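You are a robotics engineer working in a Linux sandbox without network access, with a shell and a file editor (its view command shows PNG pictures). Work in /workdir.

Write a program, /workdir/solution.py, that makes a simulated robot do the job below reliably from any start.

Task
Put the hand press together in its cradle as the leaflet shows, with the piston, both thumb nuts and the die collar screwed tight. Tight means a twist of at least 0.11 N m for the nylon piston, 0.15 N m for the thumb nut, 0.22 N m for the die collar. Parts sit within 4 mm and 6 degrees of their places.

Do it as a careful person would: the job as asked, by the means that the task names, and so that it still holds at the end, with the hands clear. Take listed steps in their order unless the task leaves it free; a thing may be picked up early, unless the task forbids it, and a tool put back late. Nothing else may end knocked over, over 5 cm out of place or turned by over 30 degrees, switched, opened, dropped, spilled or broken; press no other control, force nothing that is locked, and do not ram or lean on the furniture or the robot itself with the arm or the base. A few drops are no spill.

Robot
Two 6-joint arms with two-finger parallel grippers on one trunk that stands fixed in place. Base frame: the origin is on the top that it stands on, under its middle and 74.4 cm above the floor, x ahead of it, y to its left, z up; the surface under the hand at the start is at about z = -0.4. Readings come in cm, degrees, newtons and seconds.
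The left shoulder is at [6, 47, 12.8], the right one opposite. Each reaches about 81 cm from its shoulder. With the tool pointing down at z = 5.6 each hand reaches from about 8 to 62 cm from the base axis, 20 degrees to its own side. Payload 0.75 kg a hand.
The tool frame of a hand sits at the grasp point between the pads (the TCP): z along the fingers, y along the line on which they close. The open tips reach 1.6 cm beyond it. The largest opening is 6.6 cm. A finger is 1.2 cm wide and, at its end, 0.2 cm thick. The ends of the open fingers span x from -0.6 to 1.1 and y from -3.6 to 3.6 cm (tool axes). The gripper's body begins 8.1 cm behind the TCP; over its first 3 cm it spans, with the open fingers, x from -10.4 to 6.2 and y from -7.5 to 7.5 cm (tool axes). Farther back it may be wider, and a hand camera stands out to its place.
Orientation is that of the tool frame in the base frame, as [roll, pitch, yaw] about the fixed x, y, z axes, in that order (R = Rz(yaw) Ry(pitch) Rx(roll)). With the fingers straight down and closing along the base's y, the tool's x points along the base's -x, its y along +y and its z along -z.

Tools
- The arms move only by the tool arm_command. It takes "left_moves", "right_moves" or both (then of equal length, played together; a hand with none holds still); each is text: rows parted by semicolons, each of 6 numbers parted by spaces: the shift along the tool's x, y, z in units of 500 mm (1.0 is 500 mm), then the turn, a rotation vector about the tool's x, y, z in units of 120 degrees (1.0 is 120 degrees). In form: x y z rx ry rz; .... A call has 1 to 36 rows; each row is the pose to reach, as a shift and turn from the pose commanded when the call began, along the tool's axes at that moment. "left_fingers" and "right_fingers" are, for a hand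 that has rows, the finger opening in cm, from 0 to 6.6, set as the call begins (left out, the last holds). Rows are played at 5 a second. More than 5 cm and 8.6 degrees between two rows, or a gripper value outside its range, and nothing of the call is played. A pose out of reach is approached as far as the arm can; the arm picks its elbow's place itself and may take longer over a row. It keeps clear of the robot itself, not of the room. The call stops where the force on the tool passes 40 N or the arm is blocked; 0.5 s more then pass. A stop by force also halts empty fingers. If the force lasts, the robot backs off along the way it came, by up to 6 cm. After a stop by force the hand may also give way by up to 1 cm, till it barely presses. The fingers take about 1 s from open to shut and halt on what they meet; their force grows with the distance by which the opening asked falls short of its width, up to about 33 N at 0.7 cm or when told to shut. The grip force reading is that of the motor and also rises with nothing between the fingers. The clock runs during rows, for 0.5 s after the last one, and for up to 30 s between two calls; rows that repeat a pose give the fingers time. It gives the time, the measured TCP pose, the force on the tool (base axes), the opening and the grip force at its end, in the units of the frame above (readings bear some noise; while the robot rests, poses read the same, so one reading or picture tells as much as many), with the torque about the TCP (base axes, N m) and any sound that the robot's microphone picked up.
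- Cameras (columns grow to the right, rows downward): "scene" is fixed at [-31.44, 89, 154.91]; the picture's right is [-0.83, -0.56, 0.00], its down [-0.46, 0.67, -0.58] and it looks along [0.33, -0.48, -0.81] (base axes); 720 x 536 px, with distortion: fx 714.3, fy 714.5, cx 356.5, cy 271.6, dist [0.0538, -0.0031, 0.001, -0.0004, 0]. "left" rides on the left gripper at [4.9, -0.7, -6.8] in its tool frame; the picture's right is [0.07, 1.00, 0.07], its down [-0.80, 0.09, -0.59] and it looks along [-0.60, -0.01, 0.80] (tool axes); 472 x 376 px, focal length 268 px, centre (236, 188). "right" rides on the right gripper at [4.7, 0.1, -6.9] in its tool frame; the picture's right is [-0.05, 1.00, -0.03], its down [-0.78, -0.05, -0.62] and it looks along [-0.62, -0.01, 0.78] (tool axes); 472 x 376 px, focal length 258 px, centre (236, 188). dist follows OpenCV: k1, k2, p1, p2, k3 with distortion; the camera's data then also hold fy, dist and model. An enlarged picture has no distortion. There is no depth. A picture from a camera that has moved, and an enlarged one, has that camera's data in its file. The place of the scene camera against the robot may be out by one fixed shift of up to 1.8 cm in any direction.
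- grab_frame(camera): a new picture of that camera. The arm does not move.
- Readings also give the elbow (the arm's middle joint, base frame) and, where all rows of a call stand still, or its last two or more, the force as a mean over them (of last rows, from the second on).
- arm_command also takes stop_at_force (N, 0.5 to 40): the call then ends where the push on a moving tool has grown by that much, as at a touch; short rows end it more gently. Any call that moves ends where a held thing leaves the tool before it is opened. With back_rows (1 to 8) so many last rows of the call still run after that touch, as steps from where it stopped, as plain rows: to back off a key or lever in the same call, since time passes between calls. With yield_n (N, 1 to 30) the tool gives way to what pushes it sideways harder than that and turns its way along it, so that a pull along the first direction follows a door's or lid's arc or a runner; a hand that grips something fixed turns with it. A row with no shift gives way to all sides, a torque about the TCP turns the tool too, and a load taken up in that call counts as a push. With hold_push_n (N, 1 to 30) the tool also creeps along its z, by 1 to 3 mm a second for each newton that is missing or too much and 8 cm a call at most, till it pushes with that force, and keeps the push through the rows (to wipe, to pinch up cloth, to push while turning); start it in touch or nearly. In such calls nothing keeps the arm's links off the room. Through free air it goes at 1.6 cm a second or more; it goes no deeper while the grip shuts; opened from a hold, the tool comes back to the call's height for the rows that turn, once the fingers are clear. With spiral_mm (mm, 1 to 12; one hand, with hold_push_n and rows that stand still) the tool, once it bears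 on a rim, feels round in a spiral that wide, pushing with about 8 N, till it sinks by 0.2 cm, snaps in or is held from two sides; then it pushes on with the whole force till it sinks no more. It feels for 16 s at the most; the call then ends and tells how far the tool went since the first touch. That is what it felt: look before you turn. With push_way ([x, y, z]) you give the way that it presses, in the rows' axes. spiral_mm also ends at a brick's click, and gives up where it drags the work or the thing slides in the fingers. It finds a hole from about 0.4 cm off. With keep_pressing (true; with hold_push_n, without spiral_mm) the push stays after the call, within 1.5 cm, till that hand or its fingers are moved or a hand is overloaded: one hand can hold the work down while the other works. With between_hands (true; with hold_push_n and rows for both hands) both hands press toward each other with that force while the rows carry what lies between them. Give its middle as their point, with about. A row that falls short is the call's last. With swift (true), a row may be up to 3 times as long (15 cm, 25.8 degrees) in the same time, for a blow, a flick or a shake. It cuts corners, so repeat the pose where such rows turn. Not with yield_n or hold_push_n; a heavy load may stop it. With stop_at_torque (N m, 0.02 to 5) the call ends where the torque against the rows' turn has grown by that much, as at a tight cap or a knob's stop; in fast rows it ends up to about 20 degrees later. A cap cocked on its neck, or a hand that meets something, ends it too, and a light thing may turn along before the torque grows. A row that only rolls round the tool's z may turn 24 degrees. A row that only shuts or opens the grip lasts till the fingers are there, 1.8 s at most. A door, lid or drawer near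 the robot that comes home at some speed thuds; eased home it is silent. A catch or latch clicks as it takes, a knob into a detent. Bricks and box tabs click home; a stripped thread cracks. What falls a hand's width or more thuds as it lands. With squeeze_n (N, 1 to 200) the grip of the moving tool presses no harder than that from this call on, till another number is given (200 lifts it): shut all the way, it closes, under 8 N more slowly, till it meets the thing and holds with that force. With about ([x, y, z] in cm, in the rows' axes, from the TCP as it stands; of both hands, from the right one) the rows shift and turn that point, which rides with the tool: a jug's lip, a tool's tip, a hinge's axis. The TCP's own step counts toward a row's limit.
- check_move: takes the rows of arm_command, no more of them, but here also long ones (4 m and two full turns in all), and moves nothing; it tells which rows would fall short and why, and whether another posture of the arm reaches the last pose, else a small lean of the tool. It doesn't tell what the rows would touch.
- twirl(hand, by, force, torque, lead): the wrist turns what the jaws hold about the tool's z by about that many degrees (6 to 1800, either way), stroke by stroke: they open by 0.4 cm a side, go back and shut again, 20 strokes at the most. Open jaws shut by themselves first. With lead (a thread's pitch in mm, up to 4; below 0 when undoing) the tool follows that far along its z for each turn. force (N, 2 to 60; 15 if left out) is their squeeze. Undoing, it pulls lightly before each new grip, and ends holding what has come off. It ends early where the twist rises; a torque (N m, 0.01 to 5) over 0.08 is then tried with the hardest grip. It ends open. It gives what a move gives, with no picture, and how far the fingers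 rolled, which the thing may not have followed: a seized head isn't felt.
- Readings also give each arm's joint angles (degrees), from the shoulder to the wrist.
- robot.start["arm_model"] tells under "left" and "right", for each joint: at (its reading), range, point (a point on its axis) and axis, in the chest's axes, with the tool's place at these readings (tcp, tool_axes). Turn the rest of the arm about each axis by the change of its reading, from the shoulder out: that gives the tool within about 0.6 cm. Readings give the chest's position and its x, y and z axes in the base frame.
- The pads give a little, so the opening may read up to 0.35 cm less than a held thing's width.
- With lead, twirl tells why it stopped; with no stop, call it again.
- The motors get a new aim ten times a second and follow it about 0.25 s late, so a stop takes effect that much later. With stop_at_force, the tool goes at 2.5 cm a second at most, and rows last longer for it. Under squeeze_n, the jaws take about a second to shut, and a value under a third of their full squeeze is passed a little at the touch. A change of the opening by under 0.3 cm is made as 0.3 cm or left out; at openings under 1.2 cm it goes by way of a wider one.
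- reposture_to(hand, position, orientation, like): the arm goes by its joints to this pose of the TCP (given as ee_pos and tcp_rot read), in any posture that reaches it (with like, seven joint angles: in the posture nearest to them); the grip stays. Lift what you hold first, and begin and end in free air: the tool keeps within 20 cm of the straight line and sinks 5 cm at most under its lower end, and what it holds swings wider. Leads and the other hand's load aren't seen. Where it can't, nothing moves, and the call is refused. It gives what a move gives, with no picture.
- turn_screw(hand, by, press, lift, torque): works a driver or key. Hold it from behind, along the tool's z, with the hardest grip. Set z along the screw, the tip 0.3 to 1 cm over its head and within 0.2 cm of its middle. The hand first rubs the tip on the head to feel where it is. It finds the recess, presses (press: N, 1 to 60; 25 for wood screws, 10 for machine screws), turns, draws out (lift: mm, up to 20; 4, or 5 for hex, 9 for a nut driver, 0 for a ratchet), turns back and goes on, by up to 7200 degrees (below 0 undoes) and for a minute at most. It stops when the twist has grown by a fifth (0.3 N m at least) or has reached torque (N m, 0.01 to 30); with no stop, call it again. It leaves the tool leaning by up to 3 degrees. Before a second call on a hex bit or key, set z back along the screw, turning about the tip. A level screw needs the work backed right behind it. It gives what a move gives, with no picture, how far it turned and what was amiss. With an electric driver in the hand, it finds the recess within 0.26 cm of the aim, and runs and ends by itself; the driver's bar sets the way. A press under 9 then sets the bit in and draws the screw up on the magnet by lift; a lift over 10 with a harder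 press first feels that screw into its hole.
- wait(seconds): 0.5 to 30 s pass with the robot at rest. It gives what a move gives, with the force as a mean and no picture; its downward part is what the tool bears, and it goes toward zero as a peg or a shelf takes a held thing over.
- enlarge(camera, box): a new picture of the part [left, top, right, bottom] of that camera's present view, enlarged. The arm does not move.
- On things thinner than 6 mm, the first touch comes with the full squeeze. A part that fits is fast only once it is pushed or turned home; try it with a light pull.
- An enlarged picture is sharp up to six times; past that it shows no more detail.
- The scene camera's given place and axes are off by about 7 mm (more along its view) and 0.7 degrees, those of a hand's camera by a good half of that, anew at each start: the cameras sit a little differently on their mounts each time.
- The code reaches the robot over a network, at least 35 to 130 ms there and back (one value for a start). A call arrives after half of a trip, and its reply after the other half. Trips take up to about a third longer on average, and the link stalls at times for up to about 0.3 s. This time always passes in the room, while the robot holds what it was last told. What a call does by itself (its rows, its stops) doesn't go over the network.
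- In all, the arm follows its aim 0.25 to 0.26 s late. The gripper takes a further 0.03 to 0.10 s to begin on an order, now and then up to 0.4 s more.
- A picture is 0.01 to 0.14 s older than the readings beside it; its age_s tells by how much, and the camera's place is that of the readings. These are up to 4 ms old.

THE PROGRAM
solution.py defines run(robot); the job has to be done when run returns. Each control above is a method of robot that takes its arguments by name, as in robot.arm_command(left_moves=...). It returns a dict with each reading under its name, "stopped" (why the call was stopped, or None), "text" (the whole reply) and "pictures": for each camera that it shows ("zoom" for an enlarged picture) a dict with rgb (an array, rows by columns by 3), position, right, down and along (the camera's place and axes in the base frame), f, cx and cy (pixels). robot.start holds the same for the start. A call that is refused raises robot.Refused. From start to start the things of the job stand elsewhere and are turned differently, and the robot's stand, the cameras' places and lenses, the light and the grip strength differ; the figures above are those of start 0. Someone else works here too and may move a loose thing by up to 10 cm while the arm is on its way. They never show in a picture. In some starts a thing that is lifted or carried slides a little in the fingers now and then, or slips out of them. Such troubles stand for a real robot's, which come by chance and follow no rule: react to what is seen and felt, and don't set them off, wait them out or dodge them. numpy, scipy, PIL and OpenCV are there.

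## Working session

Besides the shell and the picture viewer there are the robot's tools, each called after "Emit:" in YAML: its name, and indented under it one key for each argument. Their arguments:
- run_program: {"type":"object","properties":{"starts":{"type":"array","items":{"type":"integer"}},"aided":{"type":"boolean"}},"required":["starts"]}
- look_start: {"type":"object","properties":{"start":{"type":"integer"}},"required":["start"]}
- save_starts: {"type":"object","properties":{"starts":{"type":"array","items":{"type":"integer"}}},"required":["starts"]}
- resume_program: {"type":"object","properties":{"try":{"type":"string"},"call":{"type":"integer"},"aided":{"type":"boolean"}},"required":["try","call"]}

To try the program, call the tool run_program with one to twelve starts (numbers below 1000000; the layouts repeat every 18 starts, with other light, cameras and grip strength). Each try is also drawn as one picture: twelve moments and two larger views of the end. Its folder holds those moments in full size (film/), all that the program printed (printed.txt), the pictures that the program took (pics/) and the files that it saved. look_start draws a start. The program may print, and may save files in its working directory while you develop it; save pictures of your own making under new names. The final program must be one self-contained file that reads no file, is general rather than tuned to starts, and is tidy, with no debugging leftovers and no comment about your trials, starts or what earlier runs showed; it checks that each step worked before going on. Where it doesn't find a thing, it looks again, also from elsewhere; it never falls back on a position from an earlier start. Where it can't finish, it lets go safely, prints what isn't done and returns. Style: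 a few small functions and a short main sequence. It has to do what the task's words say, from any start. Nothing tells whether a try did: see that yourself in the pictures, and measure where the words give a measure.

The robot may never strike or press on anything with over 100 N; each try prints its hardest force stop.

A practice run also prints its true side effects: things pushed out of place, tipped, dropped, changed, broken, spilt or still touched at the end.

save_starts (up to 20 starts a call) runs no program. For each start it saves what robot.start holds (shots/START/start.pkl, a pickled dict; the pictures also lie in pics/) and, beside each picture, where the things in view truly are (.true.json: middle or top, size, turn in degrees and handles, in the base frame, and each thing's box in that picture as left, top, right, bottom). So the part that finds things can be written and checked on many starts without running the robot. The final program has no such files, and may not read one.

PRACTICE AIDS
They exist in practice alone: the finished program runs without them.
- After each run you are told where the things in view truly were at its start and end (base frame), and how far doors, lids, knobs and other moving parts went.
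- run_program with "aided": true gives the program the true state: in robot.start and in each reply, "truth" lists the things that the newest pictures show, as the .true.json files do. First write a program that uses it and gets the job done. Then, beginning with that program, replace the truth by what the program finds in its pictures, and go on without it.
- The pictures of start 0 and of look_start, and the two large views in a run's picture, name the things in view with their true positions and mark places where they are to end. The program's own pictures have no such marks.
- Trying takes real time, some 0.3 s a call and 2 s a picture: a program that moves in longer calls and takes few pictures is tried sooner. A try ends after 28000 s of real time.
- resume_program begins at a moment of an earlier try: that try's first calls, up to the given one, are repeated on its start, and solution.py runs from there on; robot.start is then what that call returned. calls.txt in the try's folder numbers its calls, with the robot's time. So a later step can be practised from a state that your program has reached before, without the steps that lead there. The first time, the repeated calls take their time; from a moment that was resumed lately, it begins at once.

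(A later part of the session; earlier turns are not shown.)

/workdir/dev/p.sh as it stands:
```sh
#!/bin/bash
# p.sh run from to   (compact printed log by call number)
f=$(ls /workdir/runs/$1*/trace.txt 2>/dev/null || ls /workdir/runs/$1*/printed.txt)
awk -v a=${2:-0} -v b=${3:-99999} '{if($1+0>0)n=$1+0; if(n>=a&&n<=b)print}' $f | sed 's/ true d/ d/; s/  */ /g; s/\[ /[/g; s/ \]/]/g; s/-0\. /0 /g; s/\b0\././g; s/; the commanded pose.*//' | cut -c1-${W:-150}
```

```bash
cd /workdir && cat src/30_arm.py src/60_moving.py
```

```text
# ---------------------------------------------------------------- arms and cameras

JOINTS = [0, 1, 3, 4, 5, 6]
WIDE = 6.6


def camera_pose(picture):
    axes = np.c_[picture["right"], picture["down"], picture["along"]]
    return pose(picture["position"], Rotation.from_matrix(axes).as_matrix())


def rows_for(steps):
    return "; ".join(" ".join(f"{v:.6f}" for v in np.r_[T[:3, 3] / 50, rotvec(T) / 120]) for T in steps)


def finger_poses(tool, opening):
    return [tool @ pose((0, side * opening / 2, 0), np.diag([1, side, 1])) for side in (1, -1)]


def hand_points(opening):
    return np.vstack([PALM] + [apply(T, FINGER.points[::2]) for T in finger_poses(np.eye(4), opening)])


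class View:
    """A hand camera's picture with the true poses of the camera and the tool."""

    def __init__(self, arm, picture, rgb):
        self.arm, self.joints, self.opening, self.rgb = arm, arm.joints, arm.opening, rgb
        self.read = camera_pose(picture) @ inv(arm.given_mount)
        f = picture["f"]
        self.lens = np.array([[f, 0, picture["cx"] - 0.5], [0, f, picture["cy"] - 0.5], [0, 0, 1]])
        self.locate()

    def locate(self):
        self.tool = self.arm.correction(self.joints) @ self.read
        self.camera = self.tool @ self.arm.mount
        self.eye = self.camera[:3, 3]
        self.matrix = self.lens @ inv(self.camera)[:3]

    def project(self, points):
        p = points @ self.matrix[:, :3].T + self.matrix[:, 3]
        return p[..., :2] / np.maximum(p[..., 2:], 0.5)

    def shows(self, points):
        """Which points lie in the picture and not behind a finger."""
        u = self.project(points)
        shown = (u > 3).all(1) & (u < np.array(self.rgb.shape[1::-1]) - 4).all(1)
        for T in finger_poses(self.tool, self.opening):
            shown &= ~FINGER.hides(apply(inv(T), self.eye), apply(inv(T), points), margin=0.08)
        return shown

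    def flattened(self, image, corner, cell, size):
        """The image laid on a level grid that begins at corner, and where it is valid."""
        H = self.matrix @ np.array([[cell, 0, corner[0]], [0, cell, corner[1]], [0, 0, corner[2]], [0, 0, 1]])
        clear = np.ones(self.rgb.shape[:2], np.uint8)
        for T in finger_poses(self.tool, self.opening):
            outline = cv2.convexHull(self.project(apply(T, FINGER.points)).astype(np.int32))
            cv2.fillConvexPoly(clear, outline, 0)
            cv2.polylines(clear, [outline], True, 0, 16)
        flat, valid = (cv2.warpPerspective(a, H, size, flags=cv2.INTER_LINEAR | cv2.WARP_INVERSE_MAP)
                       for a in (image, clear))
        ahead = H[2, 0] * np.arange(size[0]) + H[2, 1] * np.arange(size[1])[:, None] + H[2, 2] > 1
        return flat, (valid > 0) & ahead


class Arm:
    """One arm. Its joints and its camera are not quite where they read; `errors` holds by how much.

    `load` is the thing in its hand and `held` is that thing's pose as seen from the tool.
    """

    def __init__(self, robot, side):
        self.robot, self.side = robot, side
        self.sign = 1 if side == "left" else -1
        model, chest = robot.start["arm_model"][side], np.array(robot.start["chest position"])
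        self.rest, self.limits = np.array(model["at"])[JOINTS], np.array(model["range"])[JOINTS]
        self.axes, self.pivots = unit(np.array(model["axis"])[JOINTS]), np.array(model["point"])[JOINTS] + chest
        self.rest_tool = pose(model["tcp"] + chest, Rotation.from_matrix(np.transpose(model["tool_axes"])).as_matrix())
        self.wrist_point = apply(inv(self.rest_tool), self.pivots[4])
        self.span = norm(self.pivots[2] - self.pivots[1]) + norm(self.pivots[4] - self.pivots[2])
        self.errors, self.load, self.held = np.zeros(12), None, None
        self.take(robot.start)
        picture = robot.start["pictures"][side]
        self.given_mount = inv(self.read) @ camera_pose(picture)
        self.focal, self.frame = picture["f"], np.array(picture["rgb"].shape[1::-1])

    def take(self, reply):
        angles = Rotation.from_euler("xyz", reply[self.side + "_tcp_rot"], degrees=True)
        self.read = pose(reply[self.side + "_ee_pos"], angles.as_matrix())
        self.joints = np.array(reply[self.side + "_joint angles"])[JOINTS]
        self.opening, self.wrist = reply[self.side + "_opening"], -self.sign * self.joints[5]
        self.push = reply[self.side + "_ft_force"][2]
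        self.twist = -self.read[:3, 2] @ reply[self.side + "_torque"]

    @property
    def tool(self):
        return self.correction(self.joints) @ self.read

    @property
    def mount(self):
        return pose(self.errors[6:9], rot(self.errors[9:])) @ self.given_mount

    def bearing(self, point):
        return heading(point - self.pivots[0])

    def chain(self, joints):
        T, axes, pivots = np.eye(4), [], []
        for axis, pivot, angle in zip(self.axes, self.pivots, joints - self.rest):
            axes.append(T[:3, :3] @ axis)
            pivots.append(apply(T, pivot))
            T = T @ moved(np.eye(4), turn=axis * angle, about=pivot)
        return T @ self.rest_tool, np.array(axes), np.array(pivots)

    def correction(self, joints):
        """From the tool pose that is read to the true one."""
        return self.chain(joints + self.errors[:6])[0] @ inv(self.chain(joints)[0])

    def stretch(self, target):
        """The share of its length to which the arm is stretched at a tool pose."""
        return norm(apply(target, self.wrist_point) - self.pivots[1]) / self.span

    def solve(self, target, spare=8):
        """Joint readings for a true tool pose, or None if it is out of reach or the forearm would meet the trunk."""
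        if self.stretch(target) > 1:
            return None
        bearing = self.bearing(target[:3, 3])
        joints = np.array([-self.sign * bearing, 0, 90, 0, 90, self.sign * wrapped(heading(-target[:3, 0]) - bearing)])
        for _ in range(25):
            T, axes, pivots = self.chain(joints)
            miss = np.r_[target[:3, 3] - T[:3, 3], 0.3 * rotvec(target @ inv(T))]
            if norm(miss) < 0.003:
                joints -= self.errors[:6]
                inside = (joints > self.limits[:, 0] + spare) & (joints < self.limits[:, 1] - spare)
                from_trunk = norm(np.linspace(pivots[2], pivots[4], 12)[:, :2], axis=1).min()
                return joints if inside.all() and joints[4] > 15 and from_trunk > 7 + spare / 4 else None
            J = np.r_[np.radians(np.cross(axes, T[:3, 3] - pivots)).T, 0.3 * axes.T]
            step = np.linalg.solve(J.T @ J + 1e-4 * np.eye(6), J.T @ miss)
            joints += step * min(1, 25 / abs(step).max())
        return None

    def allows(self, target, berth=0):
        """Whether the tool can be at this pose without coming too near the arm's own foot or the trunk."""
        points = apply(target, hand_points(WIDE))[:, :2]
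        from_foot = norm(points - self.pivots[0, :2], axis=1).min()
        if from_foot < berth or from_foot > 15 and norm(points, axis=1).min() > 8:
            return from_foot > berth
        step = inv(self.read) @ self.reading_for(raised(target, -0.5))
        return "no clear posture" not in self.robot.check_move(**{self.side + "_moves": rows_for([step])})["text"]

    def play(self, steps, opening=None, **options):
        """One arm command; the steps are poses as seen from the tool. Tells whether a rising twist ended it."""
        if opening is not None:
            options[self.side + "_fingers"] = float(np.clip(opening, 0, WIDE))
        reply = self.robot.arm_command(**{self.side + "_moves": rows_for(steps)}, **options)
        self.take(reply)
        if self.load:
            self.load.pose = self.tool @ self.held
        if reply["stopped"] and "torque grew" not in reply["stopped"]:
            raise Trouble(f"the {self.side} arm was stopped: {reply['stopped']}")
        return bool(reply["stopped"])

    def reading_for(self, target):
        joints = self.solve(target, spare=0)
        return inv(self.correction(self.joints if joints is None else joints)) @ target

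    def follow(self, poses, opening=None):
        """Along true tool poses, taking the first one for where the tool is."""
        first, *rest = map(self.reading_for, poses)
        self.play([inv(first) @ T for T in rest + rest[-1:]], opening)

    def move(self, target, opening=None, pace=2.0):
        self.follow(line(self.tool, target, pace), opening)

    def nudge(self, target):
        """Half of the way to a pose, and again while it is far off. The soft joints would jump past a full step."""
        for tolerance in (0.1, 0.25, 0.25, 0.25, 0.3, 0.3):
            miss, turn = (target - self.tool)[:3, 3], rotvec(target @ inv(self.tool))
            if max(norm(miss * (1, 1, 0.7)), norm(turn) / 10) > tolerance:
                self.move(moved(self.tool, miss / 2, turn / 2), pace=0.3)

    def settle(self, target, tolerance):
        """The soft joints stop short, so the rest of the way is asked for again."""
        for _ in range(5):
            if gap(self.tool, target) > tolerance:
                self.move(target, pace=0.8)

    def roll(self, angle, pace=20, **options):
        count = int(abs(angle) / pace) + 1
        return self.play([pose(turn=rz(angle * min(1, k / count))) for k in range(1, count + 3)], **options)

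    def route(self, start, end):
        """The tool poses on the way between two sets of joint readings."""
        count = int(2 + max(abs(end - start)[:3].max() / 3, (abs(end - start)[3:].sum() + abs(end - start)[0]) / 7))
        return [self.chain(start + k * (end - start))[0] for k in np.linspace(0, 1, count)]

    def travel(self, joints, opening=None):
        """Through free air to these joint readings."""
        poses = self.route(self.joints, joints)
        for k in range(0, len(poses) - 1, 24):
            steps = [inv(poses[k]) @ T for T in poses[k + 1:k + 25]]
            self.play(steps + steps[-1:], opening)

    def grip(self, opening, squeeze=200):
        self.play([np.eye(4)] * 4, opening, squeeze_n=squeeze)

    def picture(self, box):
        return self.robot.enlarge(camera=self.side, box=[float(b) for b in box])["pictures"]["zoom"]

    def wide_view(self):
        """The whole field of view at twice the sharpness."""
        w, h = self.frame // 2
        tiles = [[self.picture((i * w, j * h, i * w + w, j * h + h)) for i in (0, 1)] for j in (0, 1)]
        return View(self, tiles[0][0], np.vstack([np.hstack([t["rgb"] for t in row]) for row in tiles]))

    def view_of(self, thing):
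        if thing.radius > 10:
            return self.wide_view()
        p = apply(inv(self.tool @ self.mount), thing.middle)
        half = self.frame / 2 * np.clip(self.focal * (0.8 * thing.radius + 1) / max(p[2], 1) / (self.frame[1] / 2), 1 / 6, 1)
        middle = np.clip(self.frame / 2 + self.focal * p[:2] / max(p[2], 1), half, self.frame - half)
        picture = self.picture(np.r_[middle - half, middle + half])
        return View(self, picture, picture["rgb"])


# ---------------------------------------------------------------- moving about

class Bench:
    """The two arms, the height of the bench top and what stands on it. `press` lists what is put together so far."""

    def __init__(self, robot):
        self.arms = [Arm(robot, "right"), Arm(robot, "left")]
        self.active = None
        self.table = 0.0
        self.fixtures, self.parts, self.press = [], [], []
        self.grips_tried = []

    @property
    def cradle(self):
        return self.press[0]

    def nearest_arms(self, thing):
        return sorted(self.arms, key=lambda arm: norm(thing.middle - arm.pivots[0]))

    def on_press(self, thing):
        return thing in self.press or (abs(self.cradle.inner(thing.middle) - 10 * UP) < (7, 2, 5.8)).all()

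    def distances(self, points, ignored=None):
        """How far each point is from the nearest thing, up to 6 cm.

        Tall things get a wider berth above their foot. The rack's shape is only a bound, so fingertips may try within it.
        """
        least = np.full(len(points), 6.0)
        for thing in self.fixtures + self.parts:
            inner = thing.inner(points)
            near = (abs(inner - thing.shape.middle) < thing.shape.half + 6).all(1)
            if thing is not ignored and near.any():
                berth = np.clip(inner[near, 2] / 4, 0.3, 1.5) if thing.shape.half[2] > 10 else 0
                distance = thing.shape.distance(inner[near]) * thing.size - berth
                least[near] = np.clip(distance, 0 if thing.name == "rack" else -6, least[near])
        return least

    def room(self, arm, *poses):
        """The least clearance of the hand and its load at these tool poses."""
        body = hand_points(WIDE)
        if arm.load:
            body = np.vstack([hand_points(arm.opening), apply(arm.held, arm.load.shape.points[::4] * arm.load.size)])
        points = np.vstack([apply(T, body) for T in poses])
        return min(self.distances(points, arm.load).min(), points[:, 2].min() - self.table)


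def withdraw(bench, arm):
    """Straight up, till the hand and its load are clear."""
    for _ in range(3):
        poses = [raised(arm.tool, height) for height in range(13)]
        if bench.room(arm, poses[0]) > 1.5:
            return
        room = [min(bench.room(arm, T), 2) if arm.solve(T, spare=3) is not None else -9 for T in poses]
        arm.move(poses[np.argmax(np.round(room, 1))], pace=0.8)


def lifted(arm, T, height, aside):
    """The pose at this height or above, drawn toward the middle of the arm's range till it is in reach."""
    inward = unit(np.r_[(28, 25 * arm.sign) - T[:2, 3], 0])
    poses = (moved(T, UP * max(0, height - T[2, 3]) + pull * inward) for pull in range(aside, 25, 2))
    return next((U for U in poses if arm.solve(U, spare=4) is not None), None)


def crossing(bench, arm, target):
    """The two ends of the lowest clear way from above the tool to above the target, if there is one."""
    need, ways = min(2.5, bench.room(arm, arm.tool, target) - 0.3), []
    for aside, height in itertools.product((0, 6, 12), (0, 9, 13, 17, 21, 25, 30)):
        A, B = (lifted(arm, T, height, aside) for T in (arm.tool, target))
        if A is not None and B is not None:
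            across = arm.route(*(arm.solve(T, spare=0) + arm.errors[:6] for T in (A, B)))
            ways.append((bench.room(arm, *line(arm.tool, A, 2), *across, *line(B, target, 2)), A, B))
            if ways[-1][0] >= need:
                return A, B
    room, A, B = max(ways, key=lambda way: way[0], default=(-9, None, None))
    return (A, B) if room >= need - 1 else None


def park(bench, arm):
    go(bench, arm, pose((24, 44 * arm.sign, 26), DOWN))
    bench.active = None


def go(bench, arm, target):
    """Through free air to a tool pose, once the other arm is out of the way. An empty hand opens wide."""
    if bench.active not in (None, arm):
        park(bench, bench.active)
    bench.active = arm
    withdraw(bench, arm)
    way = crossing(bench, arm, target)
    if not way:
        raise Trouble(f"the {arm.side} arm has no clear way")
    A, B = way
    if gap(arm.tool, A) > 0.5:
        arm.move(A)
    joints = arm.solve(B, spare=0)
    if abs(joints - arm.joints)[:5].max() < 3 and arm.opening > WIDE - 0.3:
        arm.roll(-arm.sign * joints[5] - arm.wrist)
    else:
        arm.travel(joints, None if arm.load else WIDE)
    if gap(arm.tool, target) > 1:
        arm.move(target)
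```

```bash
cd /workdir && cat src/65_looking.py src/70_planning.py
```

```text
# ---------------------------------------------------------------- looking

# Tool poses over an arm's own side of the bench: x, y and z, then yaw, roll and pitch.
LOOKOUTS = [(24, 45, 25, 30, 0, 12), (33, 45, 19, 60, 12, 0), (42, 46, 24, -20, -12, 5), (40, 42, 20, 45, 0, -12),
            (27, 40, 18, -60, 0, -12), (22, 36, 27, 0, 15, 15), (38, 32, 18, -10, -15, -10), (30, 28, 26, -75, 0, 10),
            (19, 24, 20, 10, -15, 0), (33, 16, 24, 50, 12, 8), (27, 10, 18, -80, 15, -10), (18, 8, 24, -10, 0, 12),
            (26, 0, 19, 30, -12, 0), (33, 6, 20, -35, 10, -15), (30, 20, 22, 100, 0, 0)]
WHOLE_BENCH = (0, -72), (74, 72)
SMALL_PARTS = ("barrel", "piston", "collar", "nut", "nut", "die")
GLIMPSED = 0.28


def lookouts(arm, near):
    """The arm's poses for wide views, turned toward a place if one is given."""
    for x, y, z, yaw, roll, pitch in LOOKOUTS:
        place = np.array([x, arm.sign * y, z])
        if near is None:
            yield pose(place, rz(arm.sign * yaw) @ rx(arm.sign * roll) @ ry(pitch) @ DOWN)
        else:
            pitch = np.clip(32 - heading((z + 7, norm((near - place)[:2]) + 5)), -10, 20)
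            yield pose(place, rz(heading(near - place)) @ ry(pitch) @ DOWN)


def scan(bench, near=None):
    """Wide views of the whole bench, or a few of one place."""
    stands = [(arm, T) for arm in bench.arms for T in lookouts(arm, near)
              if arm.solve(T, spare=3) is not None and bench.room(arm, T) > 2]
    if near is not None:
        order = np.argsort([norm(T[:3, 3] - near) for _, T in stands])
        stands = [stands[k] for k in sorted(order[:7])]
    views = []
    for arm, T in stands:
        go(bench, arm, T)
        views.append(arm.wide_view())
    return views


def survey(bench):
    """Calibrates the arms and finds everything on the bench."""
    for arm in bench.arms[::-1]:
        park(bench, arm)
    views = scan(bench)
    table = bench.table = calibrate(bench.arms, views)
    chart = Map(views, *WHOLE_BENCH, 0.45)
    parts = [search("cradle", None, [table], chart, [])]
    size = parts[0].size
    for name in ("dark bar", "pale bar"):
        parts.append(search(name, size, [table, table + 2], chart, parts))
    dark, pale = parts[1].pose, parts[2].pose
    along = dark[:3, 0] + pale[:3, 0] * np.sign(dark[:3, 0] @ pale[:3, 0])
    fixtures = [Thing("robot", pose(UP * table), 1),
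                Thing("rack", pose(np.r_[(dark + pale)[:2, 3] / 2, table], rz(heading(along))), 1)]
    for name in ("leaflet", "board"):
        fixtures.append(search(name, size if name == "board" else 1, [table], chart, parts + fixtures[1:]))
    chart = Map(views, fixtures[-1].middle[:2] - 27, fixtures[-1].middle[:2] + 27, 0.15)
    for name in SMALL_PARTS:
        parts.append(search(name, size, [table, table + 0.8], chart, parts + fixtures[::2]))
    bench.fixtures, bench.parts, bench.press = fixtures, parts, parts[:1]


def viewpoints(bench, arm, thing):
    """Up to three tool poses from which the hand's camera sees the thing from different sides."""
    top, way_round = thing.outer(thing.shape.corners)[:, 2].max(), np.copysign(1, arm.wrist)
    over = np.r_[thing.middle[:2], max(top + 4, thing.middle[2] + 0.75 * thing.radius)]
    for turns in ((-120, -90, -150, -60, -35), (0, 15, -15), (120, 90, 150, 60, 35)):
        for back, rise, turn in itertools.product((0, 4, 8, 12), (0, 3, 6), turns):
            T = pose(over + UP * rise, rz(arm.bearing(over) + way_round * turn) @ DOWN) @ pose((back, 0, 0))
            if arm.solve(T) is not None and bench.room(arm, T) > 2 and crossing(bench, arm, T):
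                yield T
                break


def perforation(die, view, z):
    """How strongly small dark spots show on the die's face at this height."""
    grid = np.mgrid[-0.9:0.9:61j, -0.9:0.9:61j, z:z:1j].reshape(3, 61, 61).T
    face = cv2.remap(log_image(view.rgb, 1.5).mean(2), view.project(die.outer(grid)).astype(np.float32), None, cv2.INTER_LINEAR)
    closings = [cv2.morphologyEx(face, cv2.MORPH_CLOSE, np.ones(stroke)) for stroke in ((1, 9), (9, 1))]
    return np.percentile((np.minimum(*closings) - face)[norm(grid[..., :2], axis=2) < 0.8], 94)


def upside_down(die, views):
    """Whether the die's holes show on what was taken for its plain face."""
    votes = 0
    for view in views:
        facing = unit(die.inner(view.eye) - die.shape.middle)[2]
        if abs(facing) > 0.3:
            votes += facing * np.sign(perforation(die, view, 1.4 * (facing > 0)) - 0.1)
    return votes < 0


def measured(bench, thing, views, any_way_up=False):
    """The thing fitted to close views. A loose part may lie in another way than it seemed to."""
    others = [other for other in bench.parts
              if other is not thing and norm(other.middle - thing.middle) < other.radius + thing.radius + 3]
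    lean = 1 if thing in bench.press else 8
    terms = views, [0.5, 0.5, 0.3, lean, lean, lean, 0.001], [0.8, 0.5, 0.3, 0.2, 0.15, 0.15]
    best = fit(thing, *terms, others)
    if best.match < 0.55 and thing not in bench.press[1:]:
        shifts = [0.8 * rz(angle)[:, 0] for angle in range(0, 360, 45)] + [0.8 * UP, -0.8 * UP]
        best = improved(best, [moved(thing.pose, shift) for shift in shifts], 0.05, *terms, others=others)
    if any_way_up and (best.match < 0.6 or tilt(best.pose) > 5 and thing.name != "piston"):
        guesses = guesses_for(thing.name, thing.size, [thing.bottom])
        best = improved(best, [moved(g.pose, best.middle * (1, 1, 0)) for g in guesses], 0.03, *terms, others=others)
    if any_way_up and thing.name in ("nut", "collar", "die"):
        waist = best.outer(GRIPS[thing.name][1])
        flipped = fit(best.at(moved(best.pose, turn=180 * best.pose[:3, 0], about=waist)), *terms, others)
        if upside_down(best, views) if thing.name == "die" else flipped.match > best.match:
            return flipped
    return best


def update(bench, thing, T):
    """Takes note of a thing's pose. The cradle takes along what stands in it, and the fitted parts slide in it as one."""
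    change = T @ inv(thing.pose)
    slide = pose((apply(change, thing.middle) - thing.middle) * (1, 1, 0))
    for part in list(filter(bench.on_press, bench.parts[1:])) if thing in bench.press else []:
        part.pose = (change if thing is bench.cradle else slide) @ part.pose
    thing.pose = T


def glimpse(bench, arm, thing, leeway):
    """Checks from where the hand is that a thing is still in its place, and returns it as seen."""
    seen = measured(bench, thing, [arm.view_of(thing)])
    if seen.match < GLIMPSED or norm((seen.middle - thing.middle)[:2]) > leeway:
        raise Trouble(f"the {thing.name} has moved")
    return seen


def seek(bench, thing, everywhere):
    """Searches for a thing around the place where it was last seen or over the whole bench, and on top of the press."""
    def around(place, reach, floors):
        corners = np.clip((place[:2] - reach, place[:2] + reach), *WHOLE_BENCH)
        chart = Map(views, *corners, 0.15 if thing.name in SMALL_PARTS else 0.45)
        return search(thing.name, thing.size, floors, chart, known, thing.misses)

    known, heights = bench.fixtures[::2], [0]
    if thing not in bench.press:
        known += [part for part in bench.parts
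                  if part is not thing and part.name in (ROUND if part in bench.press else SMALL_PARTS)]
        heights += [0.8, 2, 2.74 * thing.size]
    views = scan(bench, None if everywhere else thing.middle)
    seen = around(thing.middle, np.inf if everywhere else 16 + thing.radius, bench.table + np.array(heights))
    tops = [part.outer(UP * BAR) for part in bench.press if part.name.endswith("bar")]
    if tops and seen.match < 0.55:
        seen = max(seen, around(tops[-1], 13, tops[-1][2:]), key=lambda found: found.match)
    if not thing.doubts(seen):
        update(bench, thing, seen.pose)


def find(bench, arm, wanted):
    """Measures a thing from close by, after the cradle if it stands in that.

    If one of them has gone it is searched for, or no longer counts as fitted, and the caller has to plan anew.
    """
    views = {thing: [] for thing in (bench.cradle if bench.on_press(wanted) else wanted, wanted)}
    for T in viewpoints(bench, arm, wanted):
        go(bench, arm, T)
        for thing in views:
            views[thing].append(arm.view_of(thing))
    for thing in views:
        seen = measured(bench, thing, views[thing], thing.name in SMALL_PARTS and not bench.on_press(thing))
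        fitted, buried = thing in bench.press[1:], bench.cradle.shape.distance(bench.cradle.inner(seen.middle)) < 0
        if thing.doubts(seen) or buried or fitted and norm(seen.middle - thing.middle) > 0.6:
            thing.misses.append(thing.middle)
            if not fitted:
                seek(bench, thing, everywhere=len(thing.misses) % 2 == 0)
            elif thing is bench.press[-1]:
                bench.press.pop()
            raise Trouble(f"the {thing.name} was not where it was expected")
        thing.misses = []
        update(bench, thing, seen.pose)


# ---------------------------------------------------------------- choosing grips and places

# The width between the fingers, the place of the grip on the part, and how far beyond the TCP it lies.
GRIPS = {"pale bar": (2.2, (8.7, 0, 0.62), 1.1), "dark bar": (2.2, (8.7, 0, 0.62), 1.1),
         "piston": (2.18, (0, 0, 5), 0.6), "barrel": (2.9, (0, 0, 4.8), 0.3), "nut": (2.14, (0, 0, 0.95), 1.1),
         "die": (2.84, (0, 0, 0.7), 1.2), "collar": (3.84, (0, 0, 0.85), 1.0)}
PAD_X = 0.33
HOVER = 2.5


def width(part):
    return GRIPS[part.name][0] * part.size


def grips(part, leans=(0,), shifts=(0,)):
    """Tool poses in the part's frame. Some of them have the fingers level, however the part lies."""
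    _, place, depth = GRIPS[part.name]
    spins = (0, 180) if place[0] else heading(part.pose[2]) + np.arange(0, 360, 30)
    return [pose(turn=rz(spin)) @ pose((place + UP * shift) * part.size, ry(lean) @ rx(180)) @ pose((-PAD_X, 0, -depth))
            for lean in leans for spin in spins for shift in shifts]


def ranked(options, cost):
    """The options that can be done, the easiest first."""
    costs = [cost(option) for option in options]
    return [options[k] for k in np.argsort(costs) if costs[k] < np.inf]


def cramp(tool, room):
    """A cost for the clearances of the hand's points; infinite where it would hit something or lie too flat."""
    room = room - (np.arange(len(room)) < len(PALM))
    if room.min() < -0.15 or tool[2, 2] > -0.35:
        return np.inf
    return (np.minimum(room - 0.8, 0) ** 2).sum() + 2 * (1 + tool[2, 2]) + (180 - tilt(tool)) / 30


def strain(bench, arm, part, T, grip, rise=HOVER + 2):
    """How awkward it is to come down with this grip to the part at the pose T."""
    tool = T @ grip
    joints = arm.solve(tool) if tool[2, 2] < 0 else None
    if joints is None or arm.solve(raised(tool, rise), spare=5) is None:
        return np.inf
    points, floor = apply(tool, hand_points(width(part) + 1)), min(bench.table, part.at(T).bottom)
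    room = np.minimum.reduce([bench.distances(points + UP * h, part) for h in (0, 2)] + [points[:, 2] - floor])
    posture = 30 * max(0, arm.stretch(raised(tool, rise)) - 0.86) + abs(joints[3]) / 100 + abs(joints[5]) / 300
    return cramp(tool, room) + posture + 2 * sum(gap(tool, tried) < 1 for tried in bench.grips_tried)


def seat_strain(bench, arm, step, seat, grip):
    return strain(bench, arm, step.part, raised(seat, step.rest), grip, step.entry - step.rest + HOVER)


def builder_for(bench, step):
    """The arm that is to bring the part to its seat. Passing the part over is worth it for an easier reach."""
    def cost(arm):
        easiest = min(seat_strain(bench, arm, step, seat, grip) for seat in step.seats()[:2] for grip in grips(step.part))
        return easiest + 1.5 * bench.nearest_arms(step.part).index(arm)

    arms = ranked(bench.arms, cost)
    if not arms:
        raise Trouble(f"neither arm reaches the seat of the {step.part.name}")
    return arms[0]


def mounting_grip(bench, arm, step, T):
    """The easiest grip with which the arm takes the part from the pose T to its seat, if there is one."""
    for grip in ranked(grips(step.part.at(T)), lambda grip: strain(bench, arm, step.part, T, grip)):
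        if any(seat_strain(bench, arm, step, seat, grip) < np.inf for seat in step.seats()) and arm.allows(T @ grip):
            return grip
    return None


def resting_poses(bench, part, grip):
    """How this grip can leave the part on the bench: as upright as it can. Pairs of cost and pose."""
    poses = [resting(part.name, part.size, rot(unit(grip[:3, 1] * (1, 1, 0)) * angle), bench.table).pose
             for angle in (0, -14, 14, -90, 90, -100, 100, 180)]
    hand = hand_points(width(part))
    options = [(tilt(T) / 2 + cramp(T @ grip, apply(T @ grip, hand)[:, 2] - bench.table), T) for T in poses]
    return ranked(options, lambda option: option[0])


def staging_grips(bench, arm, part, T):
    """The grips with which the arm can take the part from the pose T and set it down again, the best first."""
    def cost(grip):
        taking = strain(bench, arm, part, T, grip) if abs((T @ grip)[2, 1]) < 0.3 else np.inf
        rests = resting_poses(bench, part, grip) if taking < np.inf else []
        return taking + rests[0][0] if rests else np.inf

    leans = [0] + [side * lean for lean in (20, 35, 45, 55, 65, 90, 140, 145) for side in (1, -1)]
    shifts = {"piston": (0, -1.2, -2.4), "nut": (0, -0.2)}.get(part.name, (0,))
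    options = ranked(grips(part.at(T), leans if part.name in SMALL_PARTS else [0], shifts), cost)
    return (grip for grip in options if arm.allows(T @ grip))


def free_place(bench, arm, taker, part, grip, suits):
    """A pose for the part on the bare bench that the arm reaches with this grip and that suits the next taker."""
    def reached(T):
        return (bench.distances(apply(T, part.shape.points[::4] * part.size), part).min() > 2.5
                and strain(bench, arm, part, T, grip, rise=8) < np.inf and arm.allows(T @ grip, berth=11.5))

    spots = np.mgrid[12:48:3, -42:43:3, 0:1].reshape(3, -1).T
    room = bench.distances(spots + UP * bench.table, part)
    used = sum(norm((spots - tried[:3, 3])[:, :2], axis=1) < 5 for tried in bench.grips_tried)
    cost = norm(spots - part.middle, axis=1) / 20 + (norm(spots, axis=1) < 14) + used - room
    for _, rest in resting_poses(bench, part, grip):
        stretch = sum(np.maximum(abs(norm(spots - a.pivots[0], axis=1) - 33) - 10, 0) ** 2
                      for a in (arm, taker if tilt(rest) < 45 else arm))
        order = np.argsort(cost + stretch / 40)
        poses = (pose(spot, rz(arm.bearing(spot) + yaw + 90 - heading((rest @ grip)[:3, 1]))) @ rest
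                 for spot in spots[order[room[order] > 3]][:40] for yaw in (0, 30, -30, 60, -60, 90, -90, 130, -130))
        for T in itertools.islice(filter(reached, poses), 120 if tilt(rest) < 45 else 25):
            if suits(T):
                return T
    return None
```

```bash
cd /workdir && W=170 dev/p.sh 052_start294 1070 1140; echo ------; W=170 dev/p.sh 052_start297 950 1010
```

```text
1091 1193 !! dark bar: the right arm was stopped: stopped in row 2 (right hand): the force on the tool passed its limit at 43 N (the readings are from after the stop)
1091 1193 attempt
1120 1206 see r cradle 3 m0.69 at [29.58 -17.31 3.52] moved [-.02 .03 -.03] tilt .1 d[-.3 0 -.1] tilt 0 yaw -80.0
1120 1206 see r dark bar 3 m0.20 at [29.66 -17.24 11.35] moved [.07 -.1 -1.03] tilt 3.3 d[-.2 -.2 4.5] tilt 0 yaw -80.0
------
 965 1166 !! dark bar: the left arm was stopped: stopped in row 2 (left hand): the force on the tool passed its limit at 41 N (the readings are from after the stop)
 965 1166 attempt
 995 1180 see l cradle 3 m0.68 at [23.05 3.76 3.65] moved [.01 -.04 -.01] tilt .1 d[-.3 .2 -.1] tilt 0 yaw -93.0
 995 1180 see l dark bar 3 m0.21 at [23.33 4. 12.21] moved [.18 .2 -.52] tilt 4.6 d[. .7 5.1] tilt 0 yaw 87.0
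```

```bash
cd /workdir && cat dev/p.sh; cat dev/calls.py; python3 dev/calls.py 052_start294 1055 1095; python3 dev/calls.py 052_start297 935 968
```

```text
#!/bin/bash
# p.sh run from to   (compact printed log by call number)
f=$(ls /workdir/runs/$1*/trace.txt 2>/dev/null || ls /workdir/runs/$1*/printed.txt)
awk -v a=${2:-0} -v b=${3:-99999} '{if($1+0>0)n=$1+0; if(n>=a&&n<=b)print}' $f | sed 's/ true d/ d/; s/  */ /g; s/\[ /[/g; s/ \]/]/g; s/-0\. /0 /g; s/\b0\././g; s/; the commanded pose.*//' | cut -c1-${W:-150}
from data import *
L=Log(sys.argv[1]); a,z=map(int,sys.argv[2:4]); b=L.bench([e for e in L.ev if e['kind']=='state'][0]); A={x.side:x for x in b.arms}
for e in L.ev:
    if e['kind']=='call' and a<=e['n']<=z:
        arm=A[e['side']]; r=e['reply']; arm.take(r); s=e['side']
        print(e['n'],'/'.join(e['where'][-2:]),e['rows'],'cmd',np.round(e['last'][[0,1,2,5]],2),*e['opts'].values(),'at',arm.tool[:3,3],'w%.0f'%arm.wrist,'lean%.1f'%(180-tilt(arm.tool)),'o%.2f'%arm.opening,'g%.0f'%r[s+'_grasp_force'],'F',np.round(r[s+'_ft_force']).astype(int),'tw%.2f'%arm.twist,(r['stopped'] or '')[:50])
1055 sink/follow 3 cmd [ 0.03  0.    0.4  -0.03] at [ 29.98 -17.04  14.42] w44 lean0.3 o6.55 g0 F [1 1 8] tw0.03 
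1056 sink/follow 2 cmd [ 0.01  0.    0.2  -0.02] at [ 29.98 -17.01  14.28] w44 lean0.5 o6.55 g0 F [ 0  1 10] tw0.00 
1057 sink/follow 2 cmd [ 0.02  0.    0.2  -0.02] at [ 29.99 -17.02  14.08] w44 lean0.5 o6.55 g0 F [ 1  1 10] tw0.01 
1058 sink/follow 2 cmd [ 0.02  0.    0.2  -0.02] at [ 29.97 -17.05  13.92] w44 lean0.7 o6.55 g0 F [ 0  2 10] tw0.01 
1059 sink/follow 2 cmd [ 0.02  0.    0.2  -0.02] at [ 29.94 -17.05  13.82] w44 lean0.7 o6.55 g0 F [ 0  2 10] tw-0.03 
1060 sink/follow 2 cmd [ 0.02  0.    0.2  -0.02] at [ 29.98 -17.03  13.67] w44 lean0.8 o6.55 g0 F [-1  0 10] tw0.05 
1061 sink/follow 2 cmd [ 0.02  0.    0.2  -0.02] at [ 29.98 -17.03  13.52] w44 lean0.8 o6.55 g0 F [-2  1 10] tw0.02 
1062 sink/follow 2 cmd [ 0.02  0.    0.2  -0.02] at [ 29.98 -17.05  13.22] w44 lean0.7 o6.55 g1 F [-2  1 11] tw-0.02 
1063 sink/follow 2 cmd [ 0.02  0.    0.2  -0.02] at [ 29.98 -17.05  13.06] w44 lean0.7 o6.55 g0 F [ 0  1 10] tw0.03 
1064 sink/follow 2 cmd [ 0.02  0.    0.2  -0.02] at [ 30.   -17.01  12.8 ] w44 lean0.6 o6.55 g0 F [-1 -1 11] tw-0.01 
1065 sink/follow 2 cmd [ 0.02  0.    0.2  -0.02] at [ 30.   -17.05  12.63] w44 lean0.7 o6.55 g0 F [ 0  2 11] tw0.03 
1066 sink/follow 2 cmd [ 0.02  0.    0.2  -0.02] at [ 29.97 -17.05  12.43] w44 lean0.7 o6.55 g0 F [ 0  0 12] tw0.02 
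1067 sink/follow 2 cmd [ 0.02  0.    0.2  -0.02] at [ 29.99 -17.05  12.27] w44 lean0.7 o6.55 g0 F [ 0  1 12] tw0.01 
1068 sink/follow 2 cmd [ 0.02  0.    0.2  -0.02] at [ 29.99 -17.05  12.06] w44 lean0.7 o6.55 g0 F [ 1  0 10] tw0.01 
1069 sink/follow 2 cmd [ 0.02  0.    0.2  -0.02] at [ 29.98 -17.06  11.91] w44 lean0.7 o6.55 g0 F [-1  0 11] tw-0.01 
1070 sink/follow 2 cmd [ 0.02  0.    0.2  -0.02] at [ 29.98 -17.06  11.7 ] w44 lean0.7 o6.55 g0 F [ 1  1 10] tw-0.04 
1071 sink/follow 2 cmd [ 0.02  0.    0.2  -0.02] at [ 29.97 -17.06  11.45] w44 lean0.8 o6.55 g0 F [ 0  0 12] tw-0.01 
1072 sink/follow 2 cmd [ 0.02  0.    0.2  -0.02] at [ 29.96 -17.06  11.3 ] w44 lean0.8 o6.55 g0 F [ 0  1 10] tw-0.01 
1073 sink/follow 2 cmd [ 0.02  0.    0.2  -0.02] at [ 29.97 -17.04  10.92] w44 lean0.9 o6.55 g0 F [ 0  0 10] tw-0.01 
1074 sink/follow 2 cmd [ 0.02  0.    0.2  -0.02] at [ 29.98 -17.04  10.82] w44 lean1.0 o6.55 g0 F [ 0  1 10] tw-0.00 
1075 sink/follow 2 cmd [ 0.02  0.    0.2  -0.02] at [ 29.97 -17.05  10.64] w44 lean1.0 o6.55 g0 F [ 0  0 11] tw0.01 
1076 sink/follow 2 cmd [ 0.02  0.    0.2  -0.02] at [ 29.97 -17.06  10.39] w44 lean1.0 o6.55 g0 F [-1  1 11] tw-0.03 
1077 sink/follow 2 cmd [ 0.02  0.    0.2  -0.02] at [ 29.95 -17.08  10.23] w44 lean1.1 o6.55 g0 F [ 0  0 10] tw0.01 
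1078 sink/follow 2 cmd [ 0.02  0.    0.2  -0.02] at [ 29.92 -17.09  10.13] w44 lean1.1 o6.55 g0 F [ 0  0 12] tw0.00 
1079 sink/follow 2 cmd [ 0.02  0.    0.2  -0.02] at [ 29.93 -17.05  10.  ] w44 lean1.2 o6.55 g0 F [-2 -2 14] tw0.07 
1080 sink/follow 2 cmd [ 0.02  0.    0.2  -0.02] at [ 29.91 -17.04   9.87] w44 lean1.3 o6.53 g0 F [-4 -2 16] tw0.06 
1081 sink/follow 2 cmd [ 0.02 -0.    0.2  -0.02] at [ 29.99 -17.04   9.63] w44 lean1.2 o6.52 g0 F [-1 -2 15] tw0.12 
1082 sink/follow 2 cmd [ 0.02  0.    0.2  -0.02] at [ 29.99 -17.02   9.58] w44 lean1.3 o6.48 g0 F [-2 -3 18] tw0.16 
1083 sink/follow 2 cmd [ 0.02  0.    0.2  -0.02] at [ 29.95 -17.01   9.52] w43 lean1.4 o6.46 g0 F [-3 -4 18] tw0.19 
1084 sink/follow 2 cmd [ 0.02 -0.    0.2  -0.02] at [ 29.93 -17.     9.06] w44 lean1.3 o6.53 g0 F [-1 -1 14] tw0.09 
1085 sink/follow 2 cmd [ 0.02 -0.    0.2  -0.02] at [ 29.93 -16.98   9.  ] w44 lean1.4 o6.53 g0 F [-1 -1 17] tw0.09 
1086 sink/follow 2 cmd [ 0.02 -0.    0.2  -0.02] at [ 29.96 -16.96   8.98] w44 lean1.6 o6.57 g0 F [-2 -2 21] tw0.01 
1087 sink/follow 2 cmd [ 0.02 -0.    0.2  -0.02] at [ 29.97 -16.96   8.98] w44 lean1.5 o6.57 g1 F [-3 -4 23] tw-0.01 
1088 sink/follow 2 cmd [ 0.02 -0.    0.2  -0.02] at [ 29.97 -16.95   8.97] w44 lean1.6 o6.59 g1 F [-5 -4 26] tw-0.03 
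1089 sink/follow 2 cmd [ 0.02 -0.    0.2  -0.02] at [ 29.97 -16.94   8.96] w44 lean1.7 o6.61 g1 F [-5 -3 28] tw-0.05 
1090 sink/follow 2 cmd [ 0.02 -0.    0.2  -0.02] at [ 29.96 -16.95   8.87] w44 lean1.7 o6.61 g1 F [-4 -3 34] tw-0.03 
1091 sink/follow 2 cmd [ 0.02 -0.    0.2  -0.02] at [ 29.96 -16.96   8.91] w44 lean1.7 o6.59 g1 F [-1 -1  6] tw0.01 stopped in row 2 (right hand): the force on the to
1092 move/follow 11 cmd [-0.72  0.09 -7.96  0.68] at [ 29.86 -17.04  16.01] w44 lean0.5 o6.55 g0 F [ 0  0 -4] tw-0.02 
1093 move/follow 3 cmd [-0.08 -0.01 -1.    0.09] at [ 29.87 -17.02  17.04] w44 lean0.5 o6.55 g0 F [ 0  1 -4] tw0.02 
1094 go/travel 14 cmd [-0.17 -0.16 -5.89 77.91] 6.6 at [ 29.67 -17.2   22.98] w121 lean0.1 o6.55 g0 F [ 1  0 -4] tw0.02 
935 sink/follow 2 cmd [-0.    0.01  0.2  -0.01] at [23.54  3.87 13.17] w-64 lean1.6 o6.59 g0 F [ 0 -1 10] tw0.02 
936 sink/follow 2 cmd [-0.    0.01  0.2  -0.01] at [23.54  3.87 13.1 ] w-64 lean1.6 o6.59 g0 F [0 0 9] tw0.04 
937 sink/follow 2 cmd [-0.    0.01  0.2  -0.01] at [23.52  3.87 12.93] w-64 lean1.8 o6.59 g0 F [-1  1 10] tw-0.00 
938 sink/follow 2 cmd [-0.    0.01  0.2  -0.01] at [23.51  3.88 12.67] w-64 lean1.9 o6.59 g0 F [ 1  0 11] tw-0.02 
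939 sink/follow 2 cmd [-0.    0.01  0.2  -0.01] at [23.51  3.88 12.52] w-64 lean2.0 o6.59 g0 F [ 0 -1 10] tw0.03 
940 sink/follow 2 cmd [-0.    0.01  0.2  -0.01] at [23.52  3.91 12.41] w-64 lean2.0 o6.59 g0 F [ 0  0 10] tw0.00 
941 sink/follow 2 cmd [-0.    0.01  0.2  -0.01] at [23.5   3.9  12.18] w-64 lean2.0 o6.59 g0 F [ 1  0 11] tw-0.03 
942 sink/follow 2 cmd [-0.    0.01  0.2  -0.01] at [23.53  3.89 11.98] w-64 lean2.0 o6.59 g0 F [ 1  0 10] tw0.02 
943 sink/follow 2 cmd [-0.    0.01  0.2  -0.01] at [23.53  3.87 11.77] w-64 lean2.0 o6.59 g0 F [-1  0 10] tw-0.04 
944 sink/follow 2 cmd [-0.    0.01  0.2  -0.01] at [23.53  3.86 11.53] w-64 lean1.9 o6.59 g0 F [ 0  2 11] tw0.03 
945 sink/follow 2 cmd [-0.    0.01  0.2  -0.01] at [23.51  3.89 11.36] w-64 lean1.9 o6.59 g0 F [ 1  0 11] tw-0.02 
946 sink/follow 2 cmd [-0.    0.01  0.2  -0.01] at [23.52  3.87 11.2 ] w-64 lean1.8 o6.59 g0 F [-1  1 10] tw0.00 
947 sink/follow 2 cmd [-0.    0.01  0.2  -0.01] at [23.53  3.85 10.96] w-64 lean1.8 o6.59 g0 F [ 0  1 10] tw-0.02 
948 sink/follow 2 cmd [-0.    0.01  0.2  -0.01] at [23.53  3.85 10.79] w-64 lean1.8 o6.59 g0 F [-1  1 11] tw-0.02 
949 sink/follow 2 cmd [-0.    0.01  0.2  -0.01] at [23.52  3.85 10.61] w-64 lean1.8 o6.59 g1 F [ 0  1 10] tw0.02 
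950 sink/follow 2 cmd [-0.    0.01  0.2  -0.01] at [23.51  3.86 10.44] w-64 lean1.9 o6.59 g0 F [ 1  0 11] tw-0.04 
951 sink/follow 2 cmd [-0.    0.01  0.2  -0.01] at [23.47  3.8  10.35] w-64 lean1.9 o6.59 g0 F [ 0  2 13] tw-0.07 
952 sink/follow 2 cmd [-0.    0.01  0.2  -0.01] at [23.49  3.84 10.03] w-64 lean2.0 o6.55 g0 F [ 0  1 12] tw-0.00 
953 sink/follow 2 cmd [-0.    0.01  0.2  -0.01] at [23.47  3.79  9.95] w-64 lean2.1 o6.52 g0 F [ 0  1 14] tw-0.08 
954 sink/follow 2 cmd [-0.    0.01  0.2  -0.01] at [23.46  3.76  9.91] w-64 lean2.3 o6.51 g0 F [ 0  3 15] tw-0.12 
955 sink/follow 2 cmd [-0.    0.01  0.2  -0.01] at [23.46  3.7   9.63] w-64 lean2.4 o6.54 g0 F [-1  2 13] tw-0.10 
956 sink/follow 2 cmd [-0.    0.01  0.2  -0.01] at [23.46  3.71  9.5 ] w-64 lean2.4 o6.54 g0 F [ 1  0 16] tw-0.12 
957 sink/follow 2 cmd [-0.    0.01  0.2  -0.01] at [23.46  3.7   9.49] w-64 lean2.5 o6.57 g0 F [-1  2 16] tw-0.04 
958 sink/follow 2 cmd [-0.    0.01  0.2  -0.01] at [23.47  3.68  9.48] w-64 lean2.5 o6.59 g0 F [-1  2 20] tw-0.04 
959 sink/follow 2 cmd [-0.    0.01  0.2  -0.01] at [23.46  3.67  9.47] w-64 lean2.7 o6.59 g1 F [-1  4 23] tw-0.06 
960 sink/follow 2 cmd [-0.    0.01  0.2  -0.01] at [23.46  3.66  9.47] w-64 lean2.7 o6.59 g0 F [-2  7 23] tw-0.05 
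961 sink/follow 2 cmd [-0.    0.01  0.2  -0.01] at [23.44  3.63  9.43] w-64 lean2.8 o6.59 g0 F [-1  3 26] tw-0.06 
962 sink/follow 2 cmd [-0.    0.01  0.2  -0.01] at [23.44  3.6   9.38] w-64 lean2.9 o6.59 g0 F [-1  6 30] tw-0.03 
963 sink/follow 2 cmd [-0.    0.02  0.2  -0.01] at [23.46  3.57  9.36] w-64 lean3.0 o6.59 g0 F [-2  6 30] tw0.02 
964 sink/follow 2 cmd [-0.    0.02  0.2  -0.01] at [23.46  3.56  9.36] w-65 lean3.1 o6.59 g0 F [-3  7 32] tw0.05 
965 sink/follow 2 cmd [-0.    0.02  0.2  -0.01] at [23.48  3.54  9.39] w-65 lean3.2 o6.59 g0 F [-2  3  1] tw-0.01 stopped in row 2 (left hand): the force on the too
966 move/follow 12 cmd [-0.   -0.64 -7.98  0.39] at [23.46  3.67 16.24] w-65 lean2.0 o6.59 g0 F [ 0 -2 -4] tw0.01 
967 move/follow 3 cmd [ 0.01 -0.06 -1.    0.05] at [23.49  3.55 17.37] w-65 lean2.1 o6.59 g0 F [ 1 -1 -4] tw-0.00 
968 go/travel 11 cmd [  0.42  -0.08  -6.16 -53.19] 6.6 at [23.1   4.08 24.63] w-118 lean1.3 o6.59 g0 F [-3  8 -5] tw0.01 
```

```bash
cd /workdir && W=190 dev/p.sh 052_start289 1150 1500; cat runs/052_start289/printed.txt | tail -30
```

```text
1184 1350 hand nut m0.74 open -.14 shift [.03 .02 -.02] turn [-.1 .1 .] d[0 .3 .1] tilt 5 yaw 5.0
1189 1358 sink 1.73 False [.08 .06 -1.2] push 9
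1194 1366 set down nut [15.18 .09 .87]
1194 1366 attempt
1216 1387 see l cradle 3 m0.81 at [26.01 4.24 5.04] moved [.01 -.01 -.08] tilt .3 d[. -.1 .2] tilt 0 yaw -98.0
1216 1387 see l barrel 3 m0.76 at [25.97 4.03 10.78] moved [.05 -.3 .02] tilt .3 d[0 -.2 .3] tilt 0 yaw 81.0
1226 1403 see l nut 3 m0.67 at [15.11 -.58 .81] moved [-.07 -.67 -.06] tilt .6 d[. -.1 .1] tilt 0 yaw 13.0
1226 1403 pick left nut lean 0 strain 1.0
1233 1419 home 2 [-.05 0 -.22] [0 . .1] elbow 81
1234 1419 see l nut 1 m0.73 at [15.08 -.63 .77] moved [-.03 -.04 -.04] tilt 4.1 d[0 -.1 .1] tilt 0 yaw 13.0
1241 1428 sink 2.58 True [. .01 -2.61] push 3
1244 1433 !! nut: the left arm was stopped: stopped in row 3 (left hand): the held thing left the tool
1244 1433 attempt
1265 1448 see l cradle 3 m0.81 at [26. 4.26 5.07] moved [-.01 .02 .04] tilt .2 d[0 0 .3] tilt 0 yaw -98.0
1265 1448 see l barrel 3 m0.75 at [25.95 4.05 10.8] moved [0 -.01 -.02] tilt .3 d[0 -.2 .3] tilt 0 yaw 81.0
1275 1466 see l nut 3 m0.25 at [14.8 -.37 1.82] moved [-.21 -.21 .95] tilt 173.1 d[1.2 .5 .9] tilt 90 yaw -58.0
1315 1513 scan 7
1315 1513 seek nut [13.74 -.94 1.22] tilt 87 m0.56 [13.74 -.94 1.22] d[.1 0 .3] tilt 90 yaw -58.0
1315 1513 !! nut: the nut was not where it was expected
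1315 1513 attempt
1328 1562 see r nut 3 m0.66 at [13.56 -.57 1.07] moved [-.18 .36 -.15] tilt 90.2 d[0 .3 .2] tilt 90 yaw -58.0
1328 1562 !! nut: there is no way to take hold of the nut
1328 1562 attempt
1336 1581 see r nut 3 m0.64 at [13.6 -.59 1.01] moved [.04 -.02 -.06] tilt 89.9 d[. .3 .1] tilt 90 yaw -58.0
1336 1581 !! nut: there is no way to take hold of the nut
1336 1581 attempt
1346 1607 see r nut 3 m0.65 at [13.57 -.6 1.08] moved [-.04 0 .07] tilt 90.2 d[0 .3 .2] tilt 90 yaw -58.0
1346 1607 !! nut: there is no way to take hold of the nut
1346 1607 attempt
1354 1626 see r nut 3 m0.67 at [13.56 -.58 1.13] moved [0 .01 .05] tilt 90.2 d[0 .3 .2] tilt 90 yaw -58.0
1354 1626 !! nut: there is no way to take hold of the nut
1354 1626 attempt
1364 1647 see r nut 3 m0.67 at [13.56 -.59 1.03] moved [0 -.01 -.1] tilt 90.0 d[0 .3 .1] tilt 90 yaw -58.0
1364 1647 !! nut: there is no way to take hold of the nut
1364 1647 attempt
1372 1666 see r nut 3 m0.67 at [13.58 -.59 1.1] moved [.02 0 .06] tilt 90.1 d[0 .3 .2] tilt 90 yaw -58.0
1372 1666 !! nut: there is no way to take hold of the nut
1372 1666 attempt
1382 1687 see r nut 3 m0.66 at [13.57 -.58 1.09] moved [-.01 .02 -.01] tilt 90.6 d[0 .3 .2] tilt 90 yaw -58.0
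1382 1687 !! nut: there is no way to take hold of the nut
1382 1687 attempt
1382 1687 !! DEV ABORT
1382 1687 !! end real 2618 cpu 136 rss 439
1244 nut: the left arm was stopped: stopped in row 3 (left hand): the held thing left the tool; the commanded pose is now the measured 
1315 nut: the nut was not where it was expected
1328 nut: there is no way to take hold of the nut
1336 nut: there is no way to take hold of the nut
1346 nut: there is no way to take hold of the nut
1354 nut: there is no way to take hold of the nut
1364 nut: there is no way to take hold of the nut
1372 nut: there is no way to take hold of the nut
1382 nut: there is no way to take hold of the nut
1382 DEV ABORT
1382 end real 2618 cpu 136 rss 439
```

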